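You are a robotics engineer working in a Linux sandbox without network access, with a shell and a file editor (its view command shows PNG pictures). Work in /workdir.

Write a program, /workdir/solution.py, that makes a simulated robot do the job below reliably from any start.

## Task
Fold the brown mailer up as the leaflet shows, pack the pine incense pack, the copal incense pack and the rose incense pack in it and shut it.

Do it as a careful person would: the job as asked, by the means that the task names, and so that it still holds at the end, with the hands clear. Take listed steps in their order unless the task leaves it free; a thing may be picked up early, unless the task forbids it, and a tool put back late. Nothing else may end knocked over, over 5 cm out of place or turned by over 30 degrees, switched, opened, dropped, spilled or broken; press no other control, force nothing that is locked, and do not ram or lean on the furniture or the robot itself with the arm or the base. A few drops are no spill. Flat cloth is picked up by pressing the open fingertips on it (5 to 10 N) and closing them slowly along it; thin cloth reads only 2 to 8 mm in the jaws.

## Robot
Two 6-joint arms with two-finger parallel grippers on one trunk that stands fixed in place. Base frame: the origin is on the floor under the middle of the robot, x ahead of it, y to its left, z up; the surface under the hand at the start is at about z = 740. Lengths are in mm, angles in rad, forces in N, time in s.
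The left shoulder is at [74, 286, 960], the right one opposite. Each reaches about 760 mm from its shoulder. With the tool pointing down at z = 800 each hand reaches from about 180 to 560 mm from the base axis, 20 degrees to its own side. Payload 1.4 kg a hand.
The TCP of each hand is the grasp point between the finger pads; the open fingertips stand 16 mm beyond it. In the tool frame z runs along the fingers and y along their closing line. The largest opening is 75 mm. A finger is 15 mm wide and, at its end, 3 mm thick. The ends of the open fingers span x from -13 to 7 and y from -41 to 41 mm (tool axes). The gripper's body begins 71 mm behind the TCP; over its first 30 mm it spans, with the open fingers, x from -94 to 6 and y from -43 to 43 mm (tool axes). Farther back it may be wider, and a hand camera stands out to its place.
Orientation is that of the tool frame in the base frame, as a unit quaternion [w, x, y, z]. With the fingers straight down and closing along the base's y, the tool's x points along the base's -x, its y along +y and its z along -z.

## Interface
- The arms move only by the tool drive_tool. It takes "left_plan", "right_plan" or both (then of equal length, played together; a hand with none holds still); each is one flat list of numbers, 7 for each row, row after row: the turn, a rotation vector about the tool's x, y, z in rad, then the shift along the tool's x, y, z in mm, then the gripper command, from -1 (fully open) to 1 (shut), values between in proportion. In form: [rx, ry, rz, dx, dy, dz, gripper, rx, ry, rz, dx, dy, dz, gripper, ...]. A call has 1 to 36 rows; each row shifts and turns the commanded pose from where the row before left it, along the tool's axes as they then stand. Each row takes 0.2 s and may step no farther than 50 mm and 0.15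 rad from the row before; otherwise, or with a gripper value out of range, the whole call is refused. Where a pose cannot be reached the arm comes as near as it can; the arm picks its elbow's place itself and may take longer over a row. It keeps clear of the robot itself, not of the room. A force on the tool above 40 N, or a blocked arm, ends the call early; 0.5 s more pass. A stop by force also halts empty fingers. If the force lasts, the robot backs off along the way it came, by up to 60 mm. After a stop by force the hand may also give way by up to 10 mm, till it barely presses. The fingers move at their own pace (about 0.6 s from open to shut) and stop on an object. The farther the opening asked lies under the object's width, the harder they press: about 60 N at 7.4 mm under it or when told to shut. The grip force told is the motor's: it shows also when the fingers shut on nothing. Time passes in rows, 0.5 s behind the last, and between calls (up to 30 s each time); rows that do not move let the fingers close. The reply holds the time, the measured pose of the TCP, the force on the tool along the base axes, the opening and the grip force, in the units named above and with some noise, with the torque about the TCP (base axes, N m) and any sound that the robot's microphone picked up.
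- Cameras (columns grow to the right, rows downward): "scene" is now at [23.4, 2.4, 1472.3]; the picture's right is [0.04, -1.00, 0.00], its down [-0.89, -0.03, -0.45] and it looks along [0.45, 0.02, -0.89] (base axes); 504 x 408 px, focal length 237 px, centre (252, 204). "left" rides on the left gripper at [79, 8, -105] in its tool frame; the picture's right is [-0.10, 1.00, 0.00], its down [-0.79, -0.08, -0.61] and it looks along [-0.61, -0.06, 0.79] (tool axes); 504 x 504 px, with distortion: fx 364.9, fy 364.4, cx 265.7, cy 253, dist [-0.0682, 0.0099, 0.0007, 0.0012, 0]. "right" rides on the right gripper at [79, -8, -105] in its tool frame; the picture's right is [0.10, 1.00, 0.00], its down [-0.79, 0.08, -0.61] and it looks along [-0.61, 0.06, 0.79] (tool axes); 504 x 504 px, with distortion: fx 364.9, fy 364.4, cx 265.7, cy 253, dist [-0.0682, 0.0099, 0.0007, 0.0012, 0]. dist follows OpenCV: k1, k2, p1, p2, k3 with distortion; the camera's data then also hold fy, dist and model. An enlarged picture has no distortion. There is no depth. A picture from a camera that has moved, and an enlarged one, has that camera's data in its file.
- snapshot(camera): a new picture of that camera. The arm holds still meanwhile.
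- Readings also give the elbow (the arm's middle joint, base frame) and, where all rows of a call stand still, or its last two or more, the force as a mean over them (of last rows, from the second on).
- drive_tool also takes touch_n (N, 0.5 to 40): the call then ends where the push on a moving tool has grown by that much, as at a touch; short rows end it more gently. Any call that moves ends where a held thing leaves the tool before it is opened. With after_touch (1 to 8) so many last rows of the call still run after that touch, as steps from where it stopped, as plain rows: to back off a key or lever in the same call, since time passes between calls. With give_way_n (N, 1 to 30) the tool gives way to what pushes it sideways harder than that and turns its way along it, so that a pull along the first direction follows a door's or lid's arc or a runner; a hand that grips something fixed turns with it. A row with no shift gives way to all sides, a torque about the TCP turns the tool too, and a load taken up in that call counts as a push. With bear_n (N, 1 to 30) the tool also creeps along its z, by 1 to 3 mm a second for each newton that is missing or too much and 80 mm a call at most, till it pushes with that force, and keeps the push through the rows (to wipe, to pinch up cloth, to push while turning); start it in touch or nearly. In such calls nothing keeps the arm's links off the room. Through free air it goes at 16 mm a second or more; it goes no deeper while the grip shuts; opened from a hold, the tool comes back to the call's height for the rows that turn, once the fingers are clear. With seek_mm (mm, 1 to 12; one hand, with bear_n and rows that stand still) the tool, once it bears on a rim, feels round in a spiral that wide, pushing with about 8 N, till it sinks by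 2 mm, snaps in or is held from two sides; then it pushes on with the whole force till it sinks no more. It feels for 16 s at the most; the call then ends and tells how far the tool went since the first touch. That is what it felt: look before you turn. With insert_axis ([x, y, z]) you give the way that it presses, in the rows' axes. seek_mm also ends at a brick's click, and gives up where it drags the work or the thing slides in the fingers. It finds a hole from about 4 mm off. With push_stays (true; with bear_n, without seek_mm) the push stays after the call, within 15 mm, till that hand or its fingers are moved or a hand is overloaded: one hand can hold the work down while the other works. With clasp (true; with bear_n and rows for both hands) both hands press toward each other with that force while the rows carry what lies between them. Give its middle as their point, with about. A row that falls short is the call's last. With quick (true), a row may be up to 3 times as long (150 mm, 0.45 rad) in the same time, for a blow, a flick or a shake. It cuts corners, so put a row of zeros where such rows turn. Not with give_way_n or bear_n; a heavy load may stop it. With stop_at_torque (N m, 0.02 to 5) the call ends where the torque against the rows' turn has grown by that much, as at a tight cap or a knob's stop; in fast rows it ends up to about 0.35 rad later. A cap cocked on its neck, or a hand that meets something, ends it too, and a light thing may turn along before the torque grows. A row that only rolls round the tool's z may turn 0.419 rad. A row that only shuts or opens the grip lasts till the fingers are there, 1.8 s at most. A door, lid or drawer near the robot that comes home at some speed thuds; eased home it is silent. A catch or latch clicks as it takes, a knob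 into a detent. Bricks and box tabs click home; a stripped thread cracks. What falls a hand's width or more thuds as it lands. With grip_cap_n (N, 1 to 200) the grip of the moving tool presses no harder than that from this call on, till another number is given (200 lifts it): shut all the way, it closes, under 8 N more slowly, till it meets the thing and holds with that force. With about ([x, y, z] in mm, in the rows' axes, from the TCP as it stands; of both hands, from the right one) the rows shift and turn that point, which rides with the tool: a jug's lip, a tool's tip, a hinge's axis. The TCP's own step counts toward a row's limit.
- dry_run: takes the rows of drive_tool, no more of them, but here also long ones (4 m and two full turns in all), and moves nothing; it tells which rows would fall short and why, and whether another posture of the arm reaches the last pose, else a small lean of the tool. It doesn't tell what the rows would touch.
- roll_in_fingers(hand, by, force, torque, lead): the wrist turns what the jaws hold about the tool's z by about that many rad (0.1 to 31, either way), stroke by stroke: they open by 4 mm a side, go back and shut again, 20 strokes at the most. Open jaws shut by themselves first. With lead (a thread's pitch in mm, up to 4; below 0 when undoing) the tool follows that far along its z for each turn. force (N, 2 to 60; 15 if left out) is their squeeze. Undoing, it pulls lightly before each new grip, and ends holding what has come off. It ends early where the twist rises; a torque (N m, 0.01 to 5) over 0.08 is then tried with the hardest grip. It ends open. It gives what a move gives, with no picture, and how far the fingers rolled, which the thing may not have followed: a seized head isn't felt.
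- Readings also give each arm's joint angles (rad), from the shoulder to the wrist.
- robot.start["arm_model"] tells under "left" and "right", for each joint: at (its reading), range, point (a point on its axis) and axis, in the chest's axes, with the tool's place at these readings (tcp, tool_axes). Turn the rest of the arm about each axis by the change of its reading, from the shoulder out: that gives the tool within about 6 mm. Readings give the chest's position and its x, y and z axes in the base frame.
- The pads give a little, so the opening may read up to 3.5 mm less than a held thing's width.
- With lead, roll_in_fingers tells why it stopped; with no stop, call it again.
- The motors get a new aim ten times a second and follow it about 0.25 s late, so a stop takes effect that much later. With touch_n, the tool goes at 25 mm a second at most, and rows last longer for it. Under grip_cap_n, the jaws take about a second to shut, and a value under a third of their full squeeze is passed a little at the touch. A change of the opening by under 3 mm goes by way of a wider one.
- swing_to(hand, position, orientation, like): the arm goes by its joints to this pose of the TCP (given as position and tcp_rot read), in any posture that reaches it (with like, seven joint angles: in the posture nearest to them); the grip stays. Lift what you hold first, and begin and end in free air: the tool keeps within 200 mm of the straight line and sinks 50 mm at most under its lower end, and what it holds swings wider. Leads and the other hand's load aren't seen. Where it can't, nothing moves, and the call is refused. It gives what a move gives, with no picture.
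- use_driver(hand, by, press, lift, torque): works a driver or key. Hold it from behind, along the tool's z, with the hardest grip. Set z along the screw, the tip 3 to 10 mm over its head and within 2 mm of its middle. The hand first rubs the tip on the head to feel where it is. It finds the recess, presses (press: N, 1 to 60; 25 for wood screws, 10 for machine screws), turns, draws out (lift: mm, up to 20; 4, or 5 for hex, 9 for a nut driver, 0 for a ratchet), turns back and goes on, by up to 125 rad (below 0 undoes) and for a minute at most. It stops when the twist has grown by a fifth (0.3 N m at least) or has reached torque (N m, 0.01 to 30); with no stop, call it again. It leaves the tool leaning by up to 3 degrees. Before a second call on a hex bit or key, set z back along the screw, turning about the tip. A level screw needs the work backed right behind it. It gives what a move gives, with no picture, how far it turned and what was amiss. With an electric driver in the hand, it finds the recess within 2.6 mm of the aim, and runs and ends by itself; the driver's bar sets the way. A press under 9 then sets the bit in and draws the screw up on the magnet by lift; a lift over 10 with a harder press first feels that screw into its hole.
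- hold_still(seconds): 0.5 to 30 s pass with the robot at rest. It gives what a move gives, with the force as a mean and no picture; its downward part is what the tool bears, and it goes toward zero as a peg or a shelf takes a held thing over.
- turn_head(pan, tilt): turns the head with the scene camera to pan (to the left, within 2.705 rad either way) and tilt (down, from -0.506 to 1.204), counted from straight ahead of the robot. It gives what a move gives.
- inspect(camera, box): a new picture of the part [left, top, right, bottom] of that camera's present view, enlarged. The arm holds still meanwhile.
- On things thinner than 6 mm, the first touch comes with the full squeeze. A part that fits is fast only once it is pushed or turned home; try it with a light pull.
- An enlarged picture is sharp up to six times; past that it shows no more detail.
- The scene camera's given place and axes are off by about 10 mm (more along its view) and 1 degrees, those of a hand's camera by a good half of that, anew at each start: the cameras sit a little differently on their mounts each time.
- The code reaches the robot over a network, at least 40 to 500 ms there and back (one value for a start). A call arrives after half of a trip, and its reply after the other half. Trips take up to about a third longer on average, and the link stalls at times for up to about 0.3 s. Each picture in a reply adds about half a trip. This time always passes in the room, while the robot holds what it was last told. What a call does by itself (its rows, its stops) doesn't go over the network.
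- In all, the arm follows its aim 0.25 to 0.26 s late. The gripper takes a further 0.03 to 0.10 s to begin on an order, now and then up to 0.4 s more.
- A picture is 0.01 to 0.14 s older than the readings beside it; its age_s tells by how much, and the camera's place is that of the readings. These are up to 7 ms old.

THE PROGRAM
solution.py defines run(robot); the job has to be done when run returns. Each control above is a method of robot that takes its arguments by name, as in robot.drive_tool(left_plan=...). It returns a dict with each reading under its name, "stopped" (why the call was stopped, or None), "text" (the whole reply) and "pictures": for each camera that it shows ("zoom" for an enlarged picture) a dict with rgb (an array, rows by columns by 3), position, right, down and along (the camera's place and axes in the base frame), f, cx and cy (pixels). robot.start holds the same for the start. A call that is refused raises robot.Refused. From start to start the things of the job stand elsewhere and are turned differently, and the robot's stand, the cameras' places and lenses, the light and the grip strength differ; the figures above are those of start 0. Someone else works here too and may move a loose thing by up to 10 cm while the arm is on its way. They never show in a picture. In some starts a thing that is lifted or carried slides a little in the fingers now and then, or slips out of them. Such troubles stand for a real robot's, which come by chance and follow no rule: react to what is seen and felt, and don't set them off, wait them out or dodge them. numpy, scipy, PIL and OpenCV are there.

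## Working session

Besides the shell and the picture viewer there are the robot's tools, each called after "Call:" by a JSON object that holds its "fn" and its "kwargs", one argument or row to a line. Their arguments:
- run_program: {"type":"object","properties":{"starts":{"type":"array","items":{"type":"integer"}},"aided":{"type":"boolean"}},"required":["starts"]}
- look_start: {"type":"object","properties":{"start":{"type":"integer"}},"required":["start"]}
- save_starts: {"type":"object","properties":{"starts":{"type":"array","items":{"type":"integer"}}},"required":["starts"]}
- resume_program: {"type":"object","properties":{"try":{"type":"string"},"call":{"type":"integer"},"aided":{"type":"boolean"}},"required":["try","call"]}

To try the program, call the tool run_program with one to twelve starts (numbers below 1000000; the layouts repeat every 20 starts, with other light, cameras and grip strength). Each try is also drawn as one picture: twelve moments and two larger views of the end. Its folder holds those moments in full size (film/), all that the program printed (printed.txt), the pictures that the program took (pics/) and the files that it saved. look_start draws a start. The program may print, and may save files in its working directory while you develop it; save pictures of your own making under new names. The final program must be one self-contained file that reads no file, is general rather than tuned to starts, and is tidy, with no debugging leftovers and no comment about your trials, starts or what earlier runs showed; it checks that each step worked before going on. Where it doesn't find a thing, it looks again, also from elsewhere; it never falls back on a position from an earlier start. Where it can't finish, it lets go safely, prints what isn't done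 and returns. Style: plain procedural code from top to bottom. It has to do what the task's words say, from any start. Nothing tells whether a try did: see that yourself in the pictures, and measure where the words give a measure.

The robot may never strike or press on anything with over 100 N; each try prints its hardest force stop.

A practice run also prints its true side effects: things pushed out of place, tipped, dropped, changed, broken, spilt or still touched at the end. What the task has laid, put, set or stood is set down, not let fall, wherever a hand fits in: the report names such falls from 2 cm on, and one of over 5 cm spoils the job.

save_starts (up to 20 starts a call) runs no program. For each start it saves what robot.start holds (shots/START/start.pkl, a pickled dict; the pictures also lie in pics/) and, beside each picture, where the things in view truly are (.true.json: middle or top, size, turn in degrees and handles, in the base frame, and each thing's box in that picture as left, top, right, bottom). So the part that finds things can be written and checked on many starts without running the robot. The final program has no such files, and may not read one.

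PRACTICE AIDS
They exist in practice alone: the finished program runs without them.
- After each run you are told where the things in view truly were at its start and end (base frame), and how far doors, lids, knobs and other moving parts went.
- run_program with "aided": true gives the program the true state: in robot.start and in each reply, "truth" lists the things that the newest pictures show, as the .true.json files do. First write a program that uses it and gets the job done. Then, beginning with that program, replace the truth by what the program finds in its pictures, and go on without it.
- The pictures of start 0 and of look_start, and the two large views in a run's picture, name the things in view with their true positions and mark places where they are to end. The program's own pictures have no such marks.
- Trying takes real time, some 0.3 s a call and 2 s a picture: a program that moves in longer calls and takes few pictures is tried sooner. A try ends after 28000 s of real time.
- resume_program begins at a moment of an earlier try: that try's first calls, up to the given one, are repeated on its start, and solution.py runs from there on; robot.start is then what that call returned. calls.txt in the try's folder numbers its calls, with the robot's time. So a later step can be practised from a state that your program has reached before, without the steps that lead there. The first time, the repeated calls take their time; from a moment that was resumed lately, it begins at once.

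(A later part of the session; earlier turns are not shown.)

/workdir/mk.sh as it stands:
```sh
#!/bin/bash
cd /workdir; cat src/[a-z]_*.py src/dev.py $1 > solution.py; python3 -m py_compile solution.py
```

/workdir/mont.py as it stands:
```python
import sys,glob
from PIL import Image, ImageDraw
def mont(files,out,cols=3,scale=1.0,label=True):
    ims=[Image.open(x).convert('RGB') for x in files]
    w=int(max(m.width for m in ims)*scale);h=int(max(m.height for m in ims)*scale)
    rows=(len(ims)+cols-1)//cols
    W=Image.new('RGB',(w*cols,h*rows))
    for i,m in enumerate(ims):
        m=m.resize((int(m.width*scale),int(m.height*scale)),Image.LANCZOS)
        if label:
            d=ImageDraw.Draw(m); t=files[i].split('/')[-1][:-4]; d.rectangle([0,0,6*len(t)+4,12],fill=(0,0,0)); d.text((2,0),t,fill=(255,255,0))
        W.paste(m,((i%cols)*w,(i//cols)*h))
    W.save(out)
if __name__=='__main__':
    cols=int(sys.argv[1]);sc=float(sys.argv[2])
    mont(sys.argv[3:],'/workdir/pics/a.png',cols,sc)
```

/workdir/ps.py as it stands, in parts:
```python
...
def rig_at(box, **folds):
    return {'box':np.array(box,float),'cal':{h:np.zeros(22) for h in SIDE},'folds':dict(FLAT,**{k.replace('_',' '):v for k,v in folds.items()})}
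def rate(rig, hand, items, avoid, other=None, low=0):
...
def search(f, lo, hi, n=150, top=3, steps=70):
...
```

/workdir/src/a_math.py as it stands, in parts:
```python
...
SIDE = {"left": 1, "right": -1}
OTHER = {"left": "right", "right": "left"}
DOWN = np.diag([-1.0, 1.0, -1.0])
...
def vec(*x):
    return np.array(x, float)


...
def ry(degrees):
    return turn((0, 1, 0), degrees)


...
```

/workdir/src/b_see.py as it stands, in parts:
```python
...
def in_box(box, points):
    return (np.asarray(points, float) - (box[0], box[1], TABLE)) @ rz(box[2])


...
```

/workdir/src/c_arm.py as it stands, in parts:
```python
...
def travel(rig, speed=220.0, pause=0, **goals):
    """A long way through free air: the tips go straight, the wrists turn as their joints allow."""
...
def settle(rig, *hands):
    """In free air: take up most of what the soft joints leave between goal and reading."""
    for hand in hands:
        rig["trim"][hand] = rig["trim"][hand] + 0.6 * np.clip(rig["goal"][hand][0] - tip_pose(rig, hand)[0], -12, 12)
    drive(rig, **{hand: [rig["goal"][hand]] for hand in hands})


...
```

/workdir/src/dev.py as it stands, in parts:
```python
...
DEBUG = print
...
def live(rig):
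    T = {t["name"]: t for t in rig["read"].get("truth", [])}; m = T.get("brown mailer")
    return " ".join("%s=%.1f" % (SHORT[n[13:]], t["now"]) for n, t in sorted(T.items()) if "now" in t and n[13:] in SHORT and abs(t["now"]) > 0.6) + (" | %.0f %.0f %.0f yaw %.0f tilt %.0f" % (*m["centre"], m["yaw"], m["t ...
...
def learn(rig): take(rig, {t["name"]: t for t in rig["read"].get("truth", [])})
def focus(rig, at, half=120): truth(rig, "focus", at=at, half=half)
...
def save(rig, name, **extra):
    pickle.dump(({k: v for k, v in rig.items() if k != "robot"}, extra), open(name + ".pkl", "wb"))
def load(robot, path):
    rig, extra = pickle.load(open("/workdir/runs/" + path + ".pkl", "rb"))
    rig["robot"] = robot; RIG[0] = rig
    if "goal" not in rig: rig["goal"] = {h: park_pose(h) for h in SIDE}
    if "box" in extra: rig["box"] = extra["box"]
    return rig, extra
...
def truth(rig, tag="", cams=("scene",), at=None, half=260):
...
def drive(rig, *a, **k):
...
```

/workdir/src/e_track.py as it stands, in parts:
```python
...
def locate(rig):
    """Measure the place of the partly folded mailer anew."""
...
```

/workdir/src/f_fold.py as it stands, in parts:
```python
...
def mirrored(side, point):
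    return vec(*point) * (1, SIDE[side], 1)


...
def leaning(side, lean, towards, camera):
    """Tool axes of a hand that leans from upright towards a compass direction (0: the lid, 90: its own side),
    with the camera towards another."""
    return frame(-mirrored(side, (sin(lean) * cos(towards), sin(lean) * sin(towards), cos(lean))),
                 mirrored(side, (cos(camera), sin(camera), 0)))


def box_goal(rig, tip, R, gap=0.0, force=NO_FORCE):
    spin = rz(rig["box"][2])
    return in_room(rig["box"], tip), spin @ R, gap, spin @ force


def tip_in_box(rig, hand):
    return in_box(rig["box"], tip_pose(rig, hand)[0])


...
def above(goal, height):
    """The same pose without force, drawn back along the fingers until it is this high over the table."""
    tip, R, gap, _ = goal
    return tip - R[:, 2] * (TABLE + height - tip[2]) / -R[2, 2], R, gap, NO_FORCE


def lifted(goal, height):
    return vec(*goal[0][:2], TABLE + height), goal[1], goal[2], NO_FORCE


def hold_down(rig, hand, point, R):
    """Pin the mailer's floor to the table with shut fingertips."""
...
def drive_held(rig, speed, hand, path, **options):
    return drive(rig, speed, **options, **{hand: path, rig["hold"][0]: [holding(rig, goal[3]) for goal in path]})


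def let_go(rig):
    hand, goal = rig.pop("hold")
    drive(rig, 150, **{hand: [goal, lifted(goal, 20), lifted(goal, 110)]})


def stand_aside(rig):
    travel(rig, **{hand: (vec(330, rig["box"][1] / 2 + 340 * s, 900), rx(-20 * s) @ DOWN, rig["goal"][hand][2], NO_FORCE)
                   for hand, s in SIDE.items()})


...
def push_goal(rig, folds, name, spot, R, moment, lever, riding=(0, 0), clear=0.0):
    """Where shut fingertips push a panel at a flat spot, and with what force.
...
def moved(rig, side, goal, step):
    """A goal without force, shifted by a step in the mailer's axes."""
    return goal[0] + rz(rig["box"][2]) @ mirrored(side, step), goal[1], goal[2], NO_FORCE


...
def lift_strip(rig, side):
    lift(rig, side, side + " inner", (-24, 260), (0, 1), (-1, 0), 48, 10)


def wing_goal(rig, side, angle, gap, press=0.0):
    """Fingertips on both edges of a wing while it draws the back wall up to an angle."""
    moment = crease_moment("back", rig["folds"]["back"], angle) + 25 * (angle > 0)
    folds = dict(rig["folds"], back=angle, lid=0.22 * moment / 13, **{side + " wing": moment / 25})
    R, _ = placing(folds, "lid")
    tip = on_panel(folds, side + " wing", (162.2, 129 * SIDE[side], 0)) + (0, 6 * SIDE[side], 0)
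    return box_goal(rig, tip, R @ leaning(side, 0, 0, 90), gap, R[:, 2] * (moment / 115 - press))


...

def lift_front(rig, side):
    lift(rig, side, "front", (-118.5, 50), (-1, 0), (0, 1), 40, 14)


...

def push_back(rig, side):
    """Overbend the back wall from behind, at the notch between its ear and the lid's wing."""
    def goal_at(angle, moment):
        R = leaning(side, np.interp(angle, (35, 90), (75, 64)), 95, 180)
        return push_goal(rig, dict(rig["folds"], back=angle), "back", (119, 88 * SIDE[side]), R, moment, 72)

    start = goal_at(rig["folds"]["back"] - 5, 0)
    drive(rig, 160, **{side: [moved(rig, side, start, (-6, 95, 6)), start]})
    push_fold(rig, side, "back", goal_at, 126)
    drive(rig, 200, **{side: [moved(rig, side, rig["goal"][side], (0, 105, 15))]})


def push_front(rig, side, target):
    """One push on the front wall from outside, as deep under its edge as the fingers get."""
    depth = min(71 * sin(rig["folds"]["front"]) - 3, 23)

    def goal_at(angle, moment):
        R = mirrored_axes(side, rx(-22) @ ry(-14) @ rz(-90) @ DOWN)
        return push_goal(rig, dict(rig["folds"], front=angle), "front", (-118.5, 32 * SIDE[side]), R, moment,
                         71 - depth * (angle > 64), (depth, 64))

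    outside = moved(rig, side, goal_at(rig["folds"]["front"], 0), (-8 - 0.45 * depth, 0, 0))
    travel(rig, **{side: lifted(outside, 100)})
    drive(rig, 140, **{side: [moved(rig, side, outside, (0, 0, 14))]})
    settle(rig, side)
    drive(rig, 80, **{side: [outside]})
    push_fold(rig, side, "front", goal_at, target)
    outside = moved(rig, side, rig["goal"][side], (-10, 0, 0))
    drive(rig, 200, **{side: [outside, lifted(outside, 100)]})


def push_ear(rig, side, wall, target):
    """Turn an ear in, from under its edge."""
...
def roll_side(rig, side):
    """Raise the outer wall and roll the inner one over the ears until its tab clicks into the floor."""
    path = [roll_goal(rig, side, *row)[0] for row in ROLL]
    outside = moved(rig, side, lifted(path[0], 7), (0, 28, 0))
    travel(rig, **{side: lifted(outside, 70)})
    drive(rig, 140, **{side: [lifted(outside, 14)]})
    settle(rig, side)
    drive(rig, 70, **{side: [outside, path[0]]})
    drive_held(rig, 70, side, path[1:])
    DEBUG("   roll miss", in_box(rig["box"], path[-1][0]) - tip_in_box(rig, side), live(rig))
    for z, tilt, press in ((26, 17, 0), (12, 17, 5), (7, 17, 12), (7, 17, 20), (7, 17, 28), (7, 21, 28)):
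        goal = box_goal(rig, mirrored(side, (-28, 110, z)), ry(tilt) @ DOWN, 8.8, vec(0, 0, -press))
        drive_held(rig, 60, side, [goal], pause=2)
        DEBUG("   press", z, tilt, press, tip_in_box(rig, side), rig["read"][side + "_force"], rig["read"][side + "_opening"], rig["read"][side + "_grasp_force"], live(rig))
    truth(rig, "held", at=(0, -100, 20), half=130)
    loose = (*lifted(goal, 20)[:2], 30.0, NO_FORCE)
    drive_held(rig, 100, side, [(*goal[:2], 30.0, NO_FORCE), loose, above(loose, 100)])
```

Call:
{"fn": "resume_program", "kwargs": {
  "try": "036_start3",
  "call": 103,
  "aided": true
}}

```text
start 3: the program ran to its end; ended at 235 s after 44 calls; force stops 0; side effects: order mailer is still touched; picture: runs/044_start3/film.png
truly, at the start (base frame, mm): brown mailer middle [362.0, -10.0, 741.0], turned -93.0 degrees; pine incense pack middle [450.0, 313.0, 748.0], turned -72.0 degrees; brown mailer inside top [366.0, -10.0, 743.0], turned -93.0 degrees; copal incense pack middle [530.0, -226.0, 748.0], turned -79.0 degrees; rose incense pack middle [392.0, -311.0, 748.0], turned -89.0 degrees; brown mailer right inner wall middle [352.0, -236.0, 741.0], turned to -0.0 degrees (shut 90.0, open 0.0); brown mailer right wall top middle [353.0, -198.0, 741.0], turned to -0.0 degrees (shut 90.0, open 0.0); brown mailer right outer wall middle [355.0, -159.0, 741.0], turned to -0.0 degrees (shut 90.0, open 0.0); brown mailer right back ear middle [437.0, -145.0, 741.0], turned to 0.0 degrees (shut 90.0, open 0.0); brown mailer right front ear middle [275.0, -137.0, 741.0], turned to -0.0 degrees (shut 90.0, open 0.0); brown mailer right lid wing middle [519.0, -145.0, 741.0], turned to 0.0 degrees (shut 90.0, open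 0.0); mould wall middle [377.0, -455.0, 763.0], turned -90.0 degrees; blue t-shirt middle [489.0, 640.0, 742.0], its own corners (two of the hem, then the upper outer ends) [[229.0, 822.0, 742.0], [229.0, 458.0, 743.0], [616.0, 365.0, 743.0], [616.0, 915.0, 743.0]], the middle of its top edge [713.0, 640.0, 742.0], 100% lying open; mould wall middle [346.0, -455.0, 763.0], turned -90.0 degrees; mould wall middle [408.0, -455.0, 763.0], turned -90.0 degrees; mould wall middle [315.0, -455.0, 763.0], turned -90.0 degrees
truly, at the end (base frame, mm): brown mailer middle [370.0, -15.0, 741.0], turned -88.0 degrees; pine incense pack middle [450.0, 313.0, 748.0], turned -72.0 degrees; brown mailer inside top [374.0, -14.0, 743.0], turned -88.0 degrees; copal incense pack middle [530.0, -226.0, 748.0], turned -79.0 degrees; rose incense pack middle [392.0, -311.0, 748.0], turned -89.0 degrees; brown mailer front wall middle [314.0, -17.0, 776.0], turned to 76.2 degrees (shut 90.0, open 0.0); brown mailer back wall middle [443.0, -11.0, 766.0], turned to 43.9 degrees (shut 90.0, open 0.0); brown mailer left front ear middle [309.0, 114.0, 774.0], turned to 0.2 degrees (shut 90.0, open 0.0); brown mailer left outer wall middle [363.0, 134.0, 742.0], turned to 0.1 degrees (shut 90.0, open 0.0); brown mailer left back ear middle [436.0, 119.0, 765.0], turned to 0.1 degrees (shut 90.0, open 0.0); brown mailer left wall top middle [362.0, 173.0, 742.0], turned to -0.1 degrees (shut 90.0, open 0.0); brown mailer right wall top middle [374.0, -125.0, 813.0], turned to 86.1 degrees (shut 90.0, open 0.0); brown mailer right inner wall middle [374.0, -121.0, 778.0], turned to 93.3 degrees (shut 90.0, open 0.0); brown mailer lid middle [502.0, -9.0, 822.0], turned to -0.6 degrees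 (shut 90.0, open 0.0); brown mailer right outer wall middle [375.0, -128.0, 777.0], turned to 89.4 degrees (shut 90.0, open 0.0); brown mailer right back ear middle [432.0, -122.0, 780.0], turned to 89.0 degrees (shut 90.0, open 0.0)
truly, parts that move: brown mailer right inner wall turns from 90 (shut) to 0 (open) degrees: -0 at the start, -0 to 126.1 on the way, 93.3 at the end; brown mailer right wall top turns from 90 (shut) to 0 (open) degrees: -0 at the start, -0.2 to 93.1 on the way, 86.1 at the end; brown mailer right outer wall turns from 90 (shut) to 0 (open) degrees: -0 at the start, -0 to 90.3 on the way, 89.4 at the end; brown mailer right back ear turns from 90 (shut) to 0 (open) degrees: 0 at the start, 0 to 117.6 on the way, 89 at the end; brown mailer right front ear turns from 90 (shut) to 0 (open) degrees: -0 at the start, -1.7 to 114.2 on the way, 89.2 at the end; brown mailer right lid wing turns from 90 (shut) to 0 (open) degrees: 0 at the start, -19.1 to 0 on the way, -19.1 at the end; brown mailer left inner wall turns from 90 (shut) to 0 (open) degrees: -0.1 at the start, -0.1 to -0.1 on the way, -0.1 at the end; brown mailer left wall top turns from 90 (shut) to 0 (open) degrees: -0.1 at the start, -0.1 to -0.1 on the way, -0.1 at the end
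focus | Ri=21.9 | 361 -12 741 yaw -92 tilt 0
   push right back ear short -5.5 miss [-0.8 -5.5 -0.2] [-0.7, -3.2, -2.2] [ 1.3  4.9 -0.7]
      live B=60.5 F=61.8 Rbe=117.6 Ri=21.9 Rw=-19.1 | 361 -12 741 yaw -92 tilt 0
   push right front ear short -3.7 miss [ 5.1 -3.5 -1.2] [1.9, -3.7, -1.5] [-1.   5.  -0.6]
      live B=58.6 F=55.9 Rbe=58.7 Rfe=114.2 Ri=21.9 | 361 -12 741 yaw -92 tilt 0
   roll miss [-1.3  0.9 -8.2] B=54.0 F=54.3 Rbe=89.5 Rfe=89.5 Ri=126.1 Ro=90.1 Rt=46.2 | 361 -12 741 yaw -92 tilt 0
   press 26 17 0 [ -26.7 -112.2   35.2] [-3.1, -2.0, 2.4] 9.7 9.0 B=54.1 F=54.4 Rbe=89.5 Rfe=89.5 Ri=122.5 Ro=90.1 Rt=55.1 | 361 -12 741 yaw -92 tilt 0
   press 12 17 5 [ -26.  -112.4   26.1] [0.2, -1.2, 8.0] 8.9 6.0 B=54.0 F=54.3 Rbe=89.5 Rfe=89.5 Ri=120.3 Ro=90.1 Rt=59.3 | 361 -12 741 yaw -92 tilt 0
   press 7 17 12 [ -24.9 -113.5   14.3] [-0.1, 0.5, 12.8] 9.2 6.2 B=54.0 F=54.3 Rbe=89.5 Rfe=89.5 Ri=119.2 Ro=90.0 Rt=60.5 | 361 -12 741 yaw -92 tilt 0
   press 7 17 20 [ -24.  -113.5   11.5] [-2.7, -0.9, 20.2] 9.2 6.7 B=52.9 F=54.3 Rbe=89.0 Rfe=89.0 Ri=103.2 Ro=89.4 Rt=77.0 | 361 -12 741 yaw -92 tilt 0
   !! heard: click
   press 7 17 28 [ -22.9 -113.7    9.9] [-3.5, -1.5, 27.1] 9.2 6.4 B=52.6 F=54.3 Rbe=89.3 Rfe=89.1 Ri=99.8 Ro=89.5 Rt=80.6 | 361 -12 741 yaw -92 tilt 0
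   press 7 21 28 [ -16.9 -113.8    9.4] [-9.5, -3.1, 28.9] 9.2 6.5 B=46.0 F=54.3 Rbe=89.8 Rfe=89.9 Ri=100.1 Ro=90.3 Rt=80.3 | 361 -12 741 yaw -92 tilt 0
held | B=46.0 F=54.3 Rbe=89.8 Rfe=89.9 Ri=100.1 Ro=90.3 Rt=80.3 | 361 -12 741 yaw -92 tilt 0
side | B=42.9 F=54.3 Rbe=88.4 Rfe=88.5 Ri=86.3 Rw=-19.1 Ro=88.7 Rt=93.1 | 361 -12 741 yaw -92 tilt 0
   push front short 6.3 miss [6.2 3.5 1.8] [-12.1, -3.5, 1.0] [ 7.9 -0.2 -0.4]
   push front short 2.8 miss [2.7 5.1 1.1] [-12.3, -4.0, 0.0] [ 9.8 -0.3 -0.3]
      live B=43.9 F=76.4 Rbe=88.9 Rfe=89.2 Ri=92.7 Ro=89.4 Rt=86.8 | 370 -14 741 yaw -88 tilt 0
      live B=43.9 F=76.2 Rfe=89.2 Ri=93.3 Ro=89.4 Rt=86.1 | 370 -15 741 yaw -88 tilt 0
pushed | B=43.9 F=76.2 Rfe=89.2 Ri=93.3 Ro=89.4 Rt=86.1 | 370 -15 741 yaw -88 tilt 0
```

```bash
cd /workdir
tail -14 runs/044_start3/calls.txt | tr '\n' ';'; cat > t.py <<'E'
from ps import *
rig=rig_at((365,0,0),front=54,back=43,right_outer=90,right_top=90,right_inner=90,left_outer=90,left_top=90,left_inner=90,right_front_ear=90,left_front_ear=90,right_back_ear=90,left_back_ear=90)
def pusher(a,x): 
    R = leaning("right", np.interp(a,(35,90),(x[0],x[1])), x[2], x[3])
    return push_goal(rig, dict(rig["folds"], back=a), "back", (47.5+x[4], -88), R, 1200*(a>70)+200, x[4])
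def f(x):
    return rate(rig,"right",[(pusher(a,x),dict(rig['folds'],back=a)) for a in (40,65,92)],["right wing","lid","tuck","right outer"])
search(f,[55,50,80,150,58],[85,85,115,200,66],n=40,top=2,steps=40)
x0=(75,68,95,180,63)
def g2(x):
    goal=box_goal(rig,(40,-62,3),leaning("left",x[0],x[1],x[2]),0,vec(14,0,-22))
    return rate(rig,"left",[(goal,dict(rig['folds'],back=92))],["lid","tuck","right top","left top","front","right wing","left wing"],other=pusher(92,x0))
search(g2,[15,100,40],[55,200,200],n=60,top=3,steps=40)
E
time python3 t.py
```

```text
134 218.3 s drive_tool;135 219.5 s drive_tool;136 219.6 s inspect;137 222.5 s drive_tool;138 222.6 s inspect;139 226.7 s drive_tool;140 227.7 s drive_tool;141 228.5 s drive_tool;142 229.3 s drive_tool;143 231.2 s drive_tool;144 232.0 s drive_tool;145 233.5 s drive_tool;146 234.7 s drive_tool;147 234.8 s inspect;-1 [ 66.  65. 114. 176.  60.] {'plate': 50, 'reach': 57, 'table': 28, 'avoid': -1, 'arms': 99, 'pack': 14}
-1 [ 64.  82.  97. 199.  60.] {'plate': 98, 'reach': 1, 'table': 20, 'avoid': -1, 'arms': 99, 'pack': 6}
14 [ 46. 137. 102.] {'plate': 51, 'reach': 99, 'table': 14, 'avoid': 14, 'arms': 26, 'pack': 70}
13 [ 46. 136.  98.] {'plate': 50, 'reach': 99, 'table': 14, 'avoid': 13, 'arms': 28, 'pack': 71}
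14 [ 46. 139. 108.] {'plate': 51, 'reach': 99, 'table': 14, 'avoid': 15, 'arms': 24, 'pack': 73}
real	0m4.234s
user	0m4.254s
sys	0m0.052s
```

```bash
cd /workdir; cat > t.py <<'E'
from ps import *
rig=rig_at((365,0,0),front=54,back=43,right_outer=90,right_top=90,right_inner=90,left_outer=90,left_top=90,left_inner=90,right_front_ear=90,left_front_ear=90,right_back_ear=90,left_back_ear=90)
def pusher(a,x): 
    R = leaning("right", np.interp(a,(40,90),(x[0],x[1])), np.interp(a,(40,90),(x[2],x[5])), x[3])
    return push_goal(rig, dict(rig["folds"], back=a), "back", (47.5+x[4], -x[6]), R, 1200*(a>70)+200, x[4])
def f(x):
    o=rate(rig,"right",[(pusher(a,x),dict(rig['folds'],back=a)) for a in (40,65,92)],["right wing","tuck","right outer"]); o['avoid']*=3; return o
search(f,[55,50,60,150,52,60,90],[85,85,115,200,62,115,98],n=150,top=3,steps=100)
E
time python3 t.py
```

```text
-0 [ 71.  85. 110. 178.  58. 108.  95.] {'plate': 69, 'reach': 4, 'table': 18, 'avoid': 0, 'arms': 99, 'pack': 4}
-2 [ 72.  60. 114. 190.  56.  72.  97.] {'plate': 99, 'reach': 24, 'table': 16, 'avoid': -2, 'arms': 99, 'pack': 2}
-1 [ 71.  72.  95. 187.  52. 103.  96.] {'plate': 72, 'reach': 26, 'table': 13, 'avoid': -1, 'arms': 99, 'pack': -1}
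real	0m8.110s
user	0m8.236s
sys	0m0.047s
```

```bash
cd /workdir; python3 - <<'E'
s=open('src/f_fold.py').read()
a=s.index("def wing_goal"); b=s.index("def lift_front")
s=s[:a]+s[b:]
a=s.index("def push_back"); b=s.index("def push_front")
s=s[:a]+s[b:]
a=s.index("    for z, tilt, press in ((26, 17, 0)")
s=s[:a]+'''
    def seated(height, gap, press):
        return box_goal(rig, mirrored(side, (-28, 110, height)), ry(17) @ DOWN, gap, vec(0, 0, -press))

    drive_held(rig, 70, side, [seated(26, 8.8, 0), seated(7, 8.8, 10)])
    for press in (20, 26, 31):
        drive_held(rig, 60, side, [seated(7, 8.8, press)], pause=1)
        DEBUG("   press", press, tip_in_box(rig, side), rig["read"][side + "_force"], live(rig))
        if "heard: click" in rig["read"]["text"]:
            break
    rig["folds"].update({"%s %s" % (side, name): 90.0 for name in ("outer", "top", "inner", "front ear", "back ear")})
    drive_held(rig, 120, side, [seated(12, 8.8, 0), seated(14, 26, 0), seated(14, 26, 0), above(seated(14, 26, 0), 110)])


def square_back(rig, side):
    """Push the back wall upright until its ears catch under the side walls' tops; the other hand backs its foot."""
    def goal_at(angle, force):
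        R = leaning(side, 71, np.interp(angle, (40, 90), (108, 95)), 182)
        return push_goal(rig, dict(rig["folds"], back=angle), "back", (106, 93 * SIDE[side]), R, force / 0.7, 1)

    hold_down(rig, OTHER[side], (41, 64 * SIDE[side]), leaning(OTHER[side], 46, 137, 102))
    start = goal_at(rig["folds"]["back"] - 7, 0)
    outside = moved(rig, side, start, (-20, 95, 25))
    travel(rig, **{side: lifted(outside, 150)})
    drive(rig, 160, **{side: [outside]})
    settle(rig, side)
    drive(rig, 120, **{side: [start]})
    drive_held(rig, 90, side, [goal_at(angle, 4) for angle in np.linspace(rig["folds"]["back"], 75, 4)])
    for force in (4, 8, 12, 16, 20, 24):
        drive_held(rig, 90, side, [goal_at(92, force)])
        DEBUG("   square", force, in_box(rig["box"], rig["goal"][side][0]) - tip_in_box(rig, side), rig["read"][side + "_force"], tip_in_box(rig, OTHER[side]), live(rig))
    drive_held(rig, 160, side, [goal_at(82, 0)])
    rig["folds"]["back"] = 89.0
    drive(rig, 200, **{side: [moved(rig, side, rig["goal"][side], (0, 105, 15))]})
'''
open('src/f_fold.py','w').write(s)
E
cat > e.py <<'E'
def main(robot):
    rig, _ = load(robot, "044_start3/side"); rig["folds"].update({"right " + n: 90.0 for n in ("outer", "top", "inner", "front ear", "back ear")}, back=43.0)
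    let_go(rig); stand_aside(rig); focus(rig, (10, 130, 20), 130)
    lift_strip(rig, "left"); stand_aside(rig); locate(rig); focus(rig, (10, 130, 20), 130)
    hold_down(rig, "right", (0, -25), leaning("right", 28, 95, 95))
    push_ear(rig, "left", "back", 105); learn(rig)
    push_ear(rig, "left", "front", 105); learn(rig)
    roll_side(rig, "left"); let_go(rig); stand_aside(rig); truth(rig, "tray", at=(30, 0, 20), half=200); learn(rig)
    save(rig, "tray")
    square_back(rig, "right"); let_go(rig); stand_aside(rig); truth(rig, "square", at=(30, 0, 20), half=200); save(rig, "square")
E
./mk.sh e.py; python3 fake.py 369 -9 -1.5
```

```text
  ?? let_go:817 main:1146 | rreach 5 J4 @0/7
  ?? roll_side:998 main:1151 | lpanel 0 finger45/left outer @28/29
  ?? roll_side:1004 main:1151 | lpanel 1 finger52/left back ear @6/7
  ?? roll_side:1006 main:1151 | lpanel 1 finger52/left back ear @0/4
  ?? roll_side:1006 main:1151 | lpanel 1 finger52/left back ear @0/3
  ?? roll_side:1006 main:1151 | lpanel 1 finger52/left back ear @0/3
  ?? roll_side:1011 main:1151 | lreach 6 J4 @11/12; lpanel -1 finger45/left inner @0/12
  ?? let_go:817 main:1151 | lreach 6 J4 @0/7
  ?? square_back:1026 main:1153 | rpanel 2 finger45/right wing @4/5
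  ?? square_back:1027 main:1153 | rpanel -1 finger52/right wing @2/5
  ?? square_back:1029 main:1153 | rpanel -1 finger73/right wing @1/2
  ?? square_back:1029 main:1153 | rpanel -1 finger73/right wing @0/1
  ?? square_back:1029 main:1153 | rpanel -1 finger73/right wing @0/1
  ?? square_back:1029 main:1153 | rpanel -1 finger73/right wing @0/1
  ?? square_back:1029 main:1153 | rpanel -1 finger73/right wing @0/1
  ?? square_back:1029 main:1153 | rpanel -1 finger73/right wing @0/1
  ?? square_back:1031 main:1153 | rpanel -1 finger59/right wing @1/3
fake ok, 108 s, 62 calls
```

```bash
cd /workdir; sed -i 's/np.interp(angle, (40, 90), (108, 95)), 182)/np.interp(angle, (40, 90), (106, 84)), 182)/' src/f_fold.py; ./mk.sh e.py; python3 fake.py 369 -9 -1.5 | tail -6
```

```text
  ?? square_back:1029 main:1153 | rpanel -1 finger73/right wing @0/1
  ?? square_back:1029 main:1153 | rpanel -1 finger73/right wing @0/1
  ?? square_back:1029 main:1153 | rpanel -1 finger73/right wing @0/1
  ?? square_back:1029 main:1153 | rpanel -1 finger73/right wing @0/1
  ?? square_back:1031 main:1153 | rpanel -1 finger52/right wing @1/3
fake ok, 108 s, 62 calls
```

Call:
{"fn": "resume_program", "kwargs": {
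  "try": "044_start3",
  "call": 138,
  "aided": true
}}

```text
start 3: the program ran to its end; ended at 310 s after 51 calls; force stops 0; side effects: order mailer is still touched; order mailer left side is still touched; order mailer left inner is still touched; picture: runs/045_start3/film.png
truly, at the start (base frame, mm): brown mailer middle [362.0, -10.0, 741.0], turned -93.0 degrees; pine incense pack middle [450.0, 313.0, 748.0], turned -72.0 degrees; brown mailer inside top [366.0, -10.0, 743.0], turned -93.0 degrees; copal incense pack middle [530.0, -226.0, 748.0], turned -79.0 degrees; rose incense pack middle [392.0, -311.0, 748.0], turned -89.0 degrees; brown mailer right inner wall middle [352.0, -236.0, 741.0], turned to -0.0 degrees (shut 90.0, open 0.0); brown mailer right wall top middle [353.0, -198.0, 741.0], turned to -0.0 degrees (shut 90.0, open 0.0); brown mailer right outer wall middle [355.0, -159.0, 741.0], turned to -0.0 degrees (shut 90.0, open 0.0); brown mailer right back ear middle [437.0, -145.0, 741.0], turned to 0.0 degrees (shut 90.0, open 0.0); brown mailer right front ear middle [275.0, -137.0, 741.0], turned to -0.0 degrees (shut 90.0, open 0.0); brown mailer right lid wing middle [519.0, -145.0, 741.0], turned to 0.0 degrees (shut 90.0, open 0.0); mould wall middle [377.0, -455.0, 763.0], turned -90.0 degrees; blue t-shirt middle [489.0, 640.0, 742.0], its own corners (two of the hem, then the upper outer ends) [[229.0, 822.0, 742.0], [229.0, 458.0, 743.0], [616.0, 365.0, 743.0], [616.0, 915.0, 743.0]], the middle of its top edge [713.0, 640.0, 742.0], 100% lying open; mould wall middle [346.0, -455.0, 763.0], turned -90.0 degrees; mould wall middle [408.0, -455.0, 763.0], turned -90.0 degrees; mould wall middle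 [315.0, -455.0, 763.0], turned -90.0 degrees
truly, at the end (base frame, mm): brown mailer middle [344.0, -59.0, 741.0], turned -82.0 degrees; pine incense pack middle [450.0, 313.0, 748.0], turned -72.0 degrees; brown mailer inside top [348.0, -59.0, 743.0], turned -82.0 degrees; copal incense pack middle [530.0, -226.0, 748.0], turned -79.0 degrees; rose incense pack middle [392.0, -311.0, 748.0], turned -89.0 degrees; brown mailer left front ear middle [279.0, 43.0, 781.0], turned to 89.5 degrees (shut 90.0, open 0.0); brown mailer left inner wall middle [330.0, 45.0, 782.0], turned to 126.5 degrees (shut 90.0, open 0.0); brown mailer left outer wall middle [329.0, 53.0, 777.0], turned to 90.2 degrees (shut 90.0, open 0.0); brown mailer left wall top middle [329.0, 50.0, 815.0], turned to 49.6 degrees (shut 90.0, open 0.0); brown mailer front wall middle [277.0, -69.0, 770.0], turned to 54.4 degrees (shut 90.0, open 0.0); brown mailer right inner wall middle [359.0, -165.0, 778.0], turned to 86.6 degrees (shut 90.0, open 0.0); brown mailer right outer wall middle [360.0, -172.0, 777.0], turned to 88.7 degrees (shut 90.0, open 0.0); brown mailer back wall middle [417.0, -49.0, 766.0], turned to 43.5 degrees (shut 90.0, open 0.0); brown mailer left back ear middle [386.0, 58.0, 780.0], turned to 89.7 degrees (shut 90.0, open 0.0); brown mailer right front ear middle [309.0, -176.0, 781.0], turned to 88.5 degrees (shut 90.0, open 0.0); brown mailer right wall top middle [359.0, -170.0, 812.0], turned to 92.9 degrees (shut 90.0, open 0.0)
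truly, parts that move: brown mailer right inner wall turns from 90 (shut) to 0 (open) degrees: -0 at the start, -0 to 126.1 on the way, 86.6 at the end; brown mailer right wall top turns from 90 (shut) to 0 (open) degrees: -0 at the start, -0.2 to 93.1 on the way, 92.9 at the end; brown mailer right outer wall turns from 90 (shut) to 0 (open) degrees: -0 at the start, -0 to 90.3 on the way, 88.7 at the end; brown mailer right back ear turns from 90 (shut) to 0 (open) degrees: 0 at the start, 0 to 117.6 on the way, 88.4 at the end; brown mailer right front ear turns from 90 (shut) to 0 (open) degrees: -0 at the start, -1.7 to 114.2 on the way, 88.5 at the end; brown mailer right lid wing turns from 90 (shut) to 0 (open) degrees: 0 at the start, -19.1 to 0 on the way, -15.1 at the end; brown mailer left inner wall turns from 90 (shut) to 0 (open) degrees: -0.1 at the start, -1.6 to 127.9 on the way, 126.5 at the end; brown mailer left wall top turns from 90 (shut) to 0 (open) degrees: -0.1 at the start, -1.7 to 49.6 on the way, 49.6 at the end
focus | Rfe=88.5 Ri=86.4 Ro=88.7 Rt=93.0 | 352 -66 768 yaw -83 tilt 34
   pinch gaps [61.8, 44.0]
      live Rt=93.0 | 344 -60 742 yaw -82 tilt 0
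   locate [-18.9 -52.6   9.4] 167 74
   pinch gaps [68.3, 68.0, 67.5, 65.6]
      live F=54.3 Li=49.8 | 344 -60 742 yaw -82 tilt 0
   locate [-0.5  2.8  0. ] 182 71
focus | Li=21.4 Rfe=88.5 Ro=88.7 Rt=93.0 | 344 -61 742 yaw -82 tilt 0
   push left back ear short -4.4 miss [ 0.9  4.6 -1.3] [-5.2, 3.2, 1.6] [ 1.6 -4.8 -1. ]
      live B=43.5 F=54.3 Lbe=107.8 Lt=-0.9 Rbe=88.4 Rfe=88.5 Ri=86.5 Ro=88.7 Rt=92.9 | 344 -61 741 yaw -82 tilt 0
   push left front ear short -2.6 miss [ 1.9  2.5 -1.1] [-1.5, 3.3, 0.7] [-0.4 -5.1 -0.8]
      live B=43.5 F=54.3 Lbe=53.1 Lfe=104.9 Lt=-0.9 Rbe=88.4 Rfe=88.5 Ri=86.5 Ro=88.7 Rt=92.9 | 344 -61 741 yaw -82 tilt 0
   roll miss [ 1.7  3.  -7.4] B=43.5 F=54.4 Lbe=89.6 Lfe=89.5 Li=127.9 Lo=90.1 Lt=43.8 Rfe=88.5 Ri=86.6 Ro=88.7 Rt=92.9 | 344 -60 741 yaw -82 tilt 0
   !! stopped in row 7 (left hand): the held thing left the tool; the commanded pose is now the measured one
 left aim [-29.8 108.8  35.2] at [-29.8 108.8  35.2] F [-1.1, 1.9, 2.9] gap 11.3 stopped in row 7 (left hand): the held thing left the tool; the commanded pose is now the measured one 
 right aim [  0.9 -26.6   6.4] at [  0.9 -26.6   6.4] F [0.2, 1.0, 2.0] gap 0.0 stopped in row 7 (left hand): the held thing left the tool; the commanded pose is now the measured one 
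abort 310s | B=43.5 F=54.4 Lbe=89.7 Lfe=89.5 Li=127.0 Lo=90.2 Lt=48.6 Rfe=88.5 Ri=86.6 Ro=88.7 Rt=92.9 | 344 -59 741 yaw -82 tilt 0
EXC Failed('drive') [('main', 1151), ('roll_side', 1004), ('drive_held', 812), ('drive', 1114)]
```

```bash
cd /workdir; ls runs/045_start3/film runs/045_start3/pics/*.png; python3 mont.py 3 0.75 runs/044_start3/pics/$(ls runs/044_start3/pics | grep png | tail -2 | head -1) $(ls runs/045_start3/pics/*zoom.png | head -2)
```

```text
runs/045_start3/pics/169_zoom.png
runs/045_start3/pics/172_zoom.png
runs/045_start3/pics/183_zoom.png
runs/045_start3/pics/197_zoom.png
runs/045_start3/pics/198_zoom.png
runs/045_start3/pics/225_zoom.png

runs/045_start3/film:
00_169s.png
01_179s.png
02_189s.png
03_199s.png
04_210s.png
05_222s.png
06_240s.png
07_253s.png
08_267s.png
09_281s.png
10_297s.png
11_310s.png
```

View /workdir/pics/a.png

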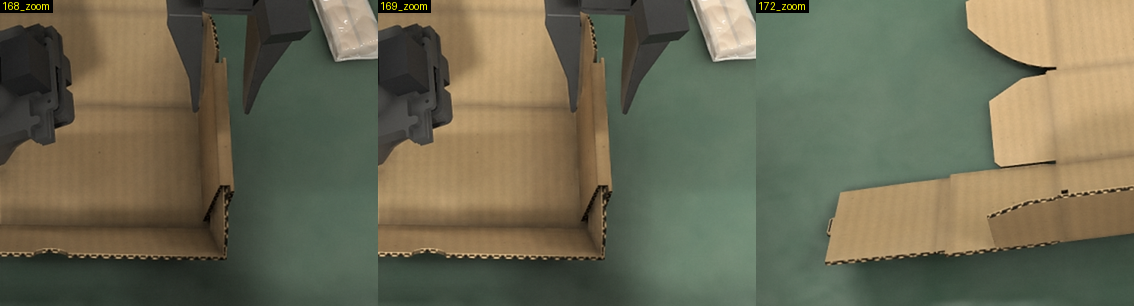

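```bash
cd /workdir; cat > t.py <<'E'
from ps import *
def lidgoal(rig,a,side="left"):
    folds=dict(rig["folds"],back=a,lid=13)
    return push_goal(rig, folds, "lid", (211, 84 * SIDE[side]), leaning(side, 76, 100, 190), 300, 160, clear=2),folds
rigs=[rig_at(b,front=16,right_inner=21,left_inner=21) for b in ((322,-70,0),(360,50,0))]
def f(x):
    O={}
    for rig in rigs:
        goal=box_goal(rig,(x[3],-x[4],3),leaning("right",x[0],x[1],x[2]),0,vec(0,0,-22))
        for a in (90,108):
            g2,folds=lidgoal(rig,a)
            o=rate(rig,"right",[(goal,folds)],["lid","tuck","back","right wing","right back ear","front","right inner"],other=g2)
            for k,v in o.items(): O[k]=min(O.get(k,99),v)
    return O
search(f,[35,80,60,-22,0],[68,150,220,0,60],n=60,top=3,steps=50)
for rig in rigs:
    for a in (10,50,90,108):
        print(a,{k:round(v) for k,v in rate(rig,"left",[lidgoal(rig,a)],["left wing"]).items()})
E
time python3 t.py
```

```text
-5 [ 64. 101. 182. -22.  54.] {'plate': -3, 'reach': 53, 'table': -1, 'avoid': -5, 'arms': 99, 'pack': -4}
-8 [ 49.  90. 197. -12.  60.] {'plate': 30, 'reach': 78, 'table': 9, 'avoid': -8, 'arms': 99, 'pack': 2}
-2 [ 53.  99.  72. -20.  50.] {'plate': -2, 'reach': 24, 'table': 10, 'avoid': -2, 'arms': 99, 'pack': -1}
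10 {'plate': 99, 'reach': 46, 'table': 18, 'avoid': 1, 'arms': 99, 'pack': 4}
50 {'plate': 99, 'reach': 49, 'table': 99, 'avoid': 3, 'arms': 99, 'pack': 96}
90 {'plate': 66, 'reach': 57, 'table': 99, 'avoid': 8, 'arms': 99, 'pack': 99}
108 {'plate': 39, 'reach': 50, 'table': 99, 'avoid': 10, 'arms': 99, 'pack': 99}
10 {'plate': 99, 'reach': 26, 'table': 18, 'avoid': 1, 'arms': 99, 'pack': 4}
50 {'plate': 99, 'reach': 26, 'table': 99, 'avoid': 3, 'arms': 99, 'pack': 96}
90 {'plate': 99, 'reach': 27, 'table': 99, 'avoid': 8, 'arms': 99, 'pack': 99}
108 {'plate': 55, 'reach': 27, 'table': 99, 'avoid': 10, 'arms': 99, 'pack': 99}
real	0m7.803s
user	0m7.785s
sys	0m0.098s
```

```bash
cd /workdir; cat > t.py <<'E'
from ps import *
def lidgoal(rig,a,side="left"):
    folds=dict(rig["folds"],back=a,lid=13)
    return push_goal(rig, folds, "lid", (211, 84 * SIDE[side]), leaning(side, 76, 100, 190), 300, 160, clear=2),folds
def f(x):
    O={}
    for rig in rigs:
        goal=box_goal(rig,(x[3],-x[4],3),leaning("right",x[0],x[1],x[2]),0,vec(0,0,-PRESS))
        for a in angles:
            g2,folds=lidgoal(rig,a)
            o=rate(rig,"right",[(goal,folds)],["lid","tuck","back","right wing","right back ear","front","right inner"],other=g2)
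            o['pack']+=10
            for k,v in o.items(): O[k]=min(O.get(k,99),v)
    return O
PRESS=16
for X,angles in ((360,(90,108)),(322,(85,)),(322,(90,106))):
    print(X,angles)
    rigs=[rig_at(b,front=16,right_inner=21,left_inner=21) for b in ((X,-70,0),(X,50,0))]
    search(f,[35,80,60,-25,0],[68,150,220,0,80],n=80,top=3,steps=70)
E
time python3 t.py
```

```text
360 (90, 108)
3 [ 58. 126. 220.  -4.  67.] {'plate': 3, 'reach': 36, 'table': 8, 'avoid': 3, 'arms': 99, 'pack': 4}
13 [ 48. 107.  60. -22.  79.] {'plate': 15, 'reach': 20, 'table': 13, 'avoid': 13, 'arms': 99, 'pack': 26}
3 [ 59. 107.  77.  -7.  49.] {'plate': 3, 'reach': 33, 'table': 7, 'avoid': 3, 'arms': 99, 'pack': 3}
322 (85,)
17 [ 41. 121. 106. -10.   0.] {'plate': 24, 'reach': 41, 'table': 17, 'avoid': 17, 'arms': 93, 'pack': 25}
19 [ 35. 125.  85.  -1.  12.] {'plate': 21, 'reach': 46, 'table': 19, 'avoid': 20, 'arms': 89, 'pack': 53}
16 [ 43. 120. 102.  -8.  63.] {'plate': 17, 'reach': 24, 'table': 16, 'avoid': 17, 'arms': 99, 'pack': 23}
322 (90, 106)
-2 [ 58. 106.  80.  -7.  43.] {'plate': -2, 'reach': 19, 'table': 5, 'avoid': -2, 'arms': 99, 'pack': 1}
0 [ 63.  94. 176. -23.  78.] {'plate': 4, 'reach': 51, 'table': 2, 'avoid': 0, 'arms': 99, 'pack': 0}
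0 [ 62. 103. 186.  -6.  80.] {'plate': 0, 'reach': 55, 'table': 4, 'avoid': 0, 'arms': 99, 'pack': 0}
real	0m24.306s
user	0m24.445s
sys	0m0.051s
```

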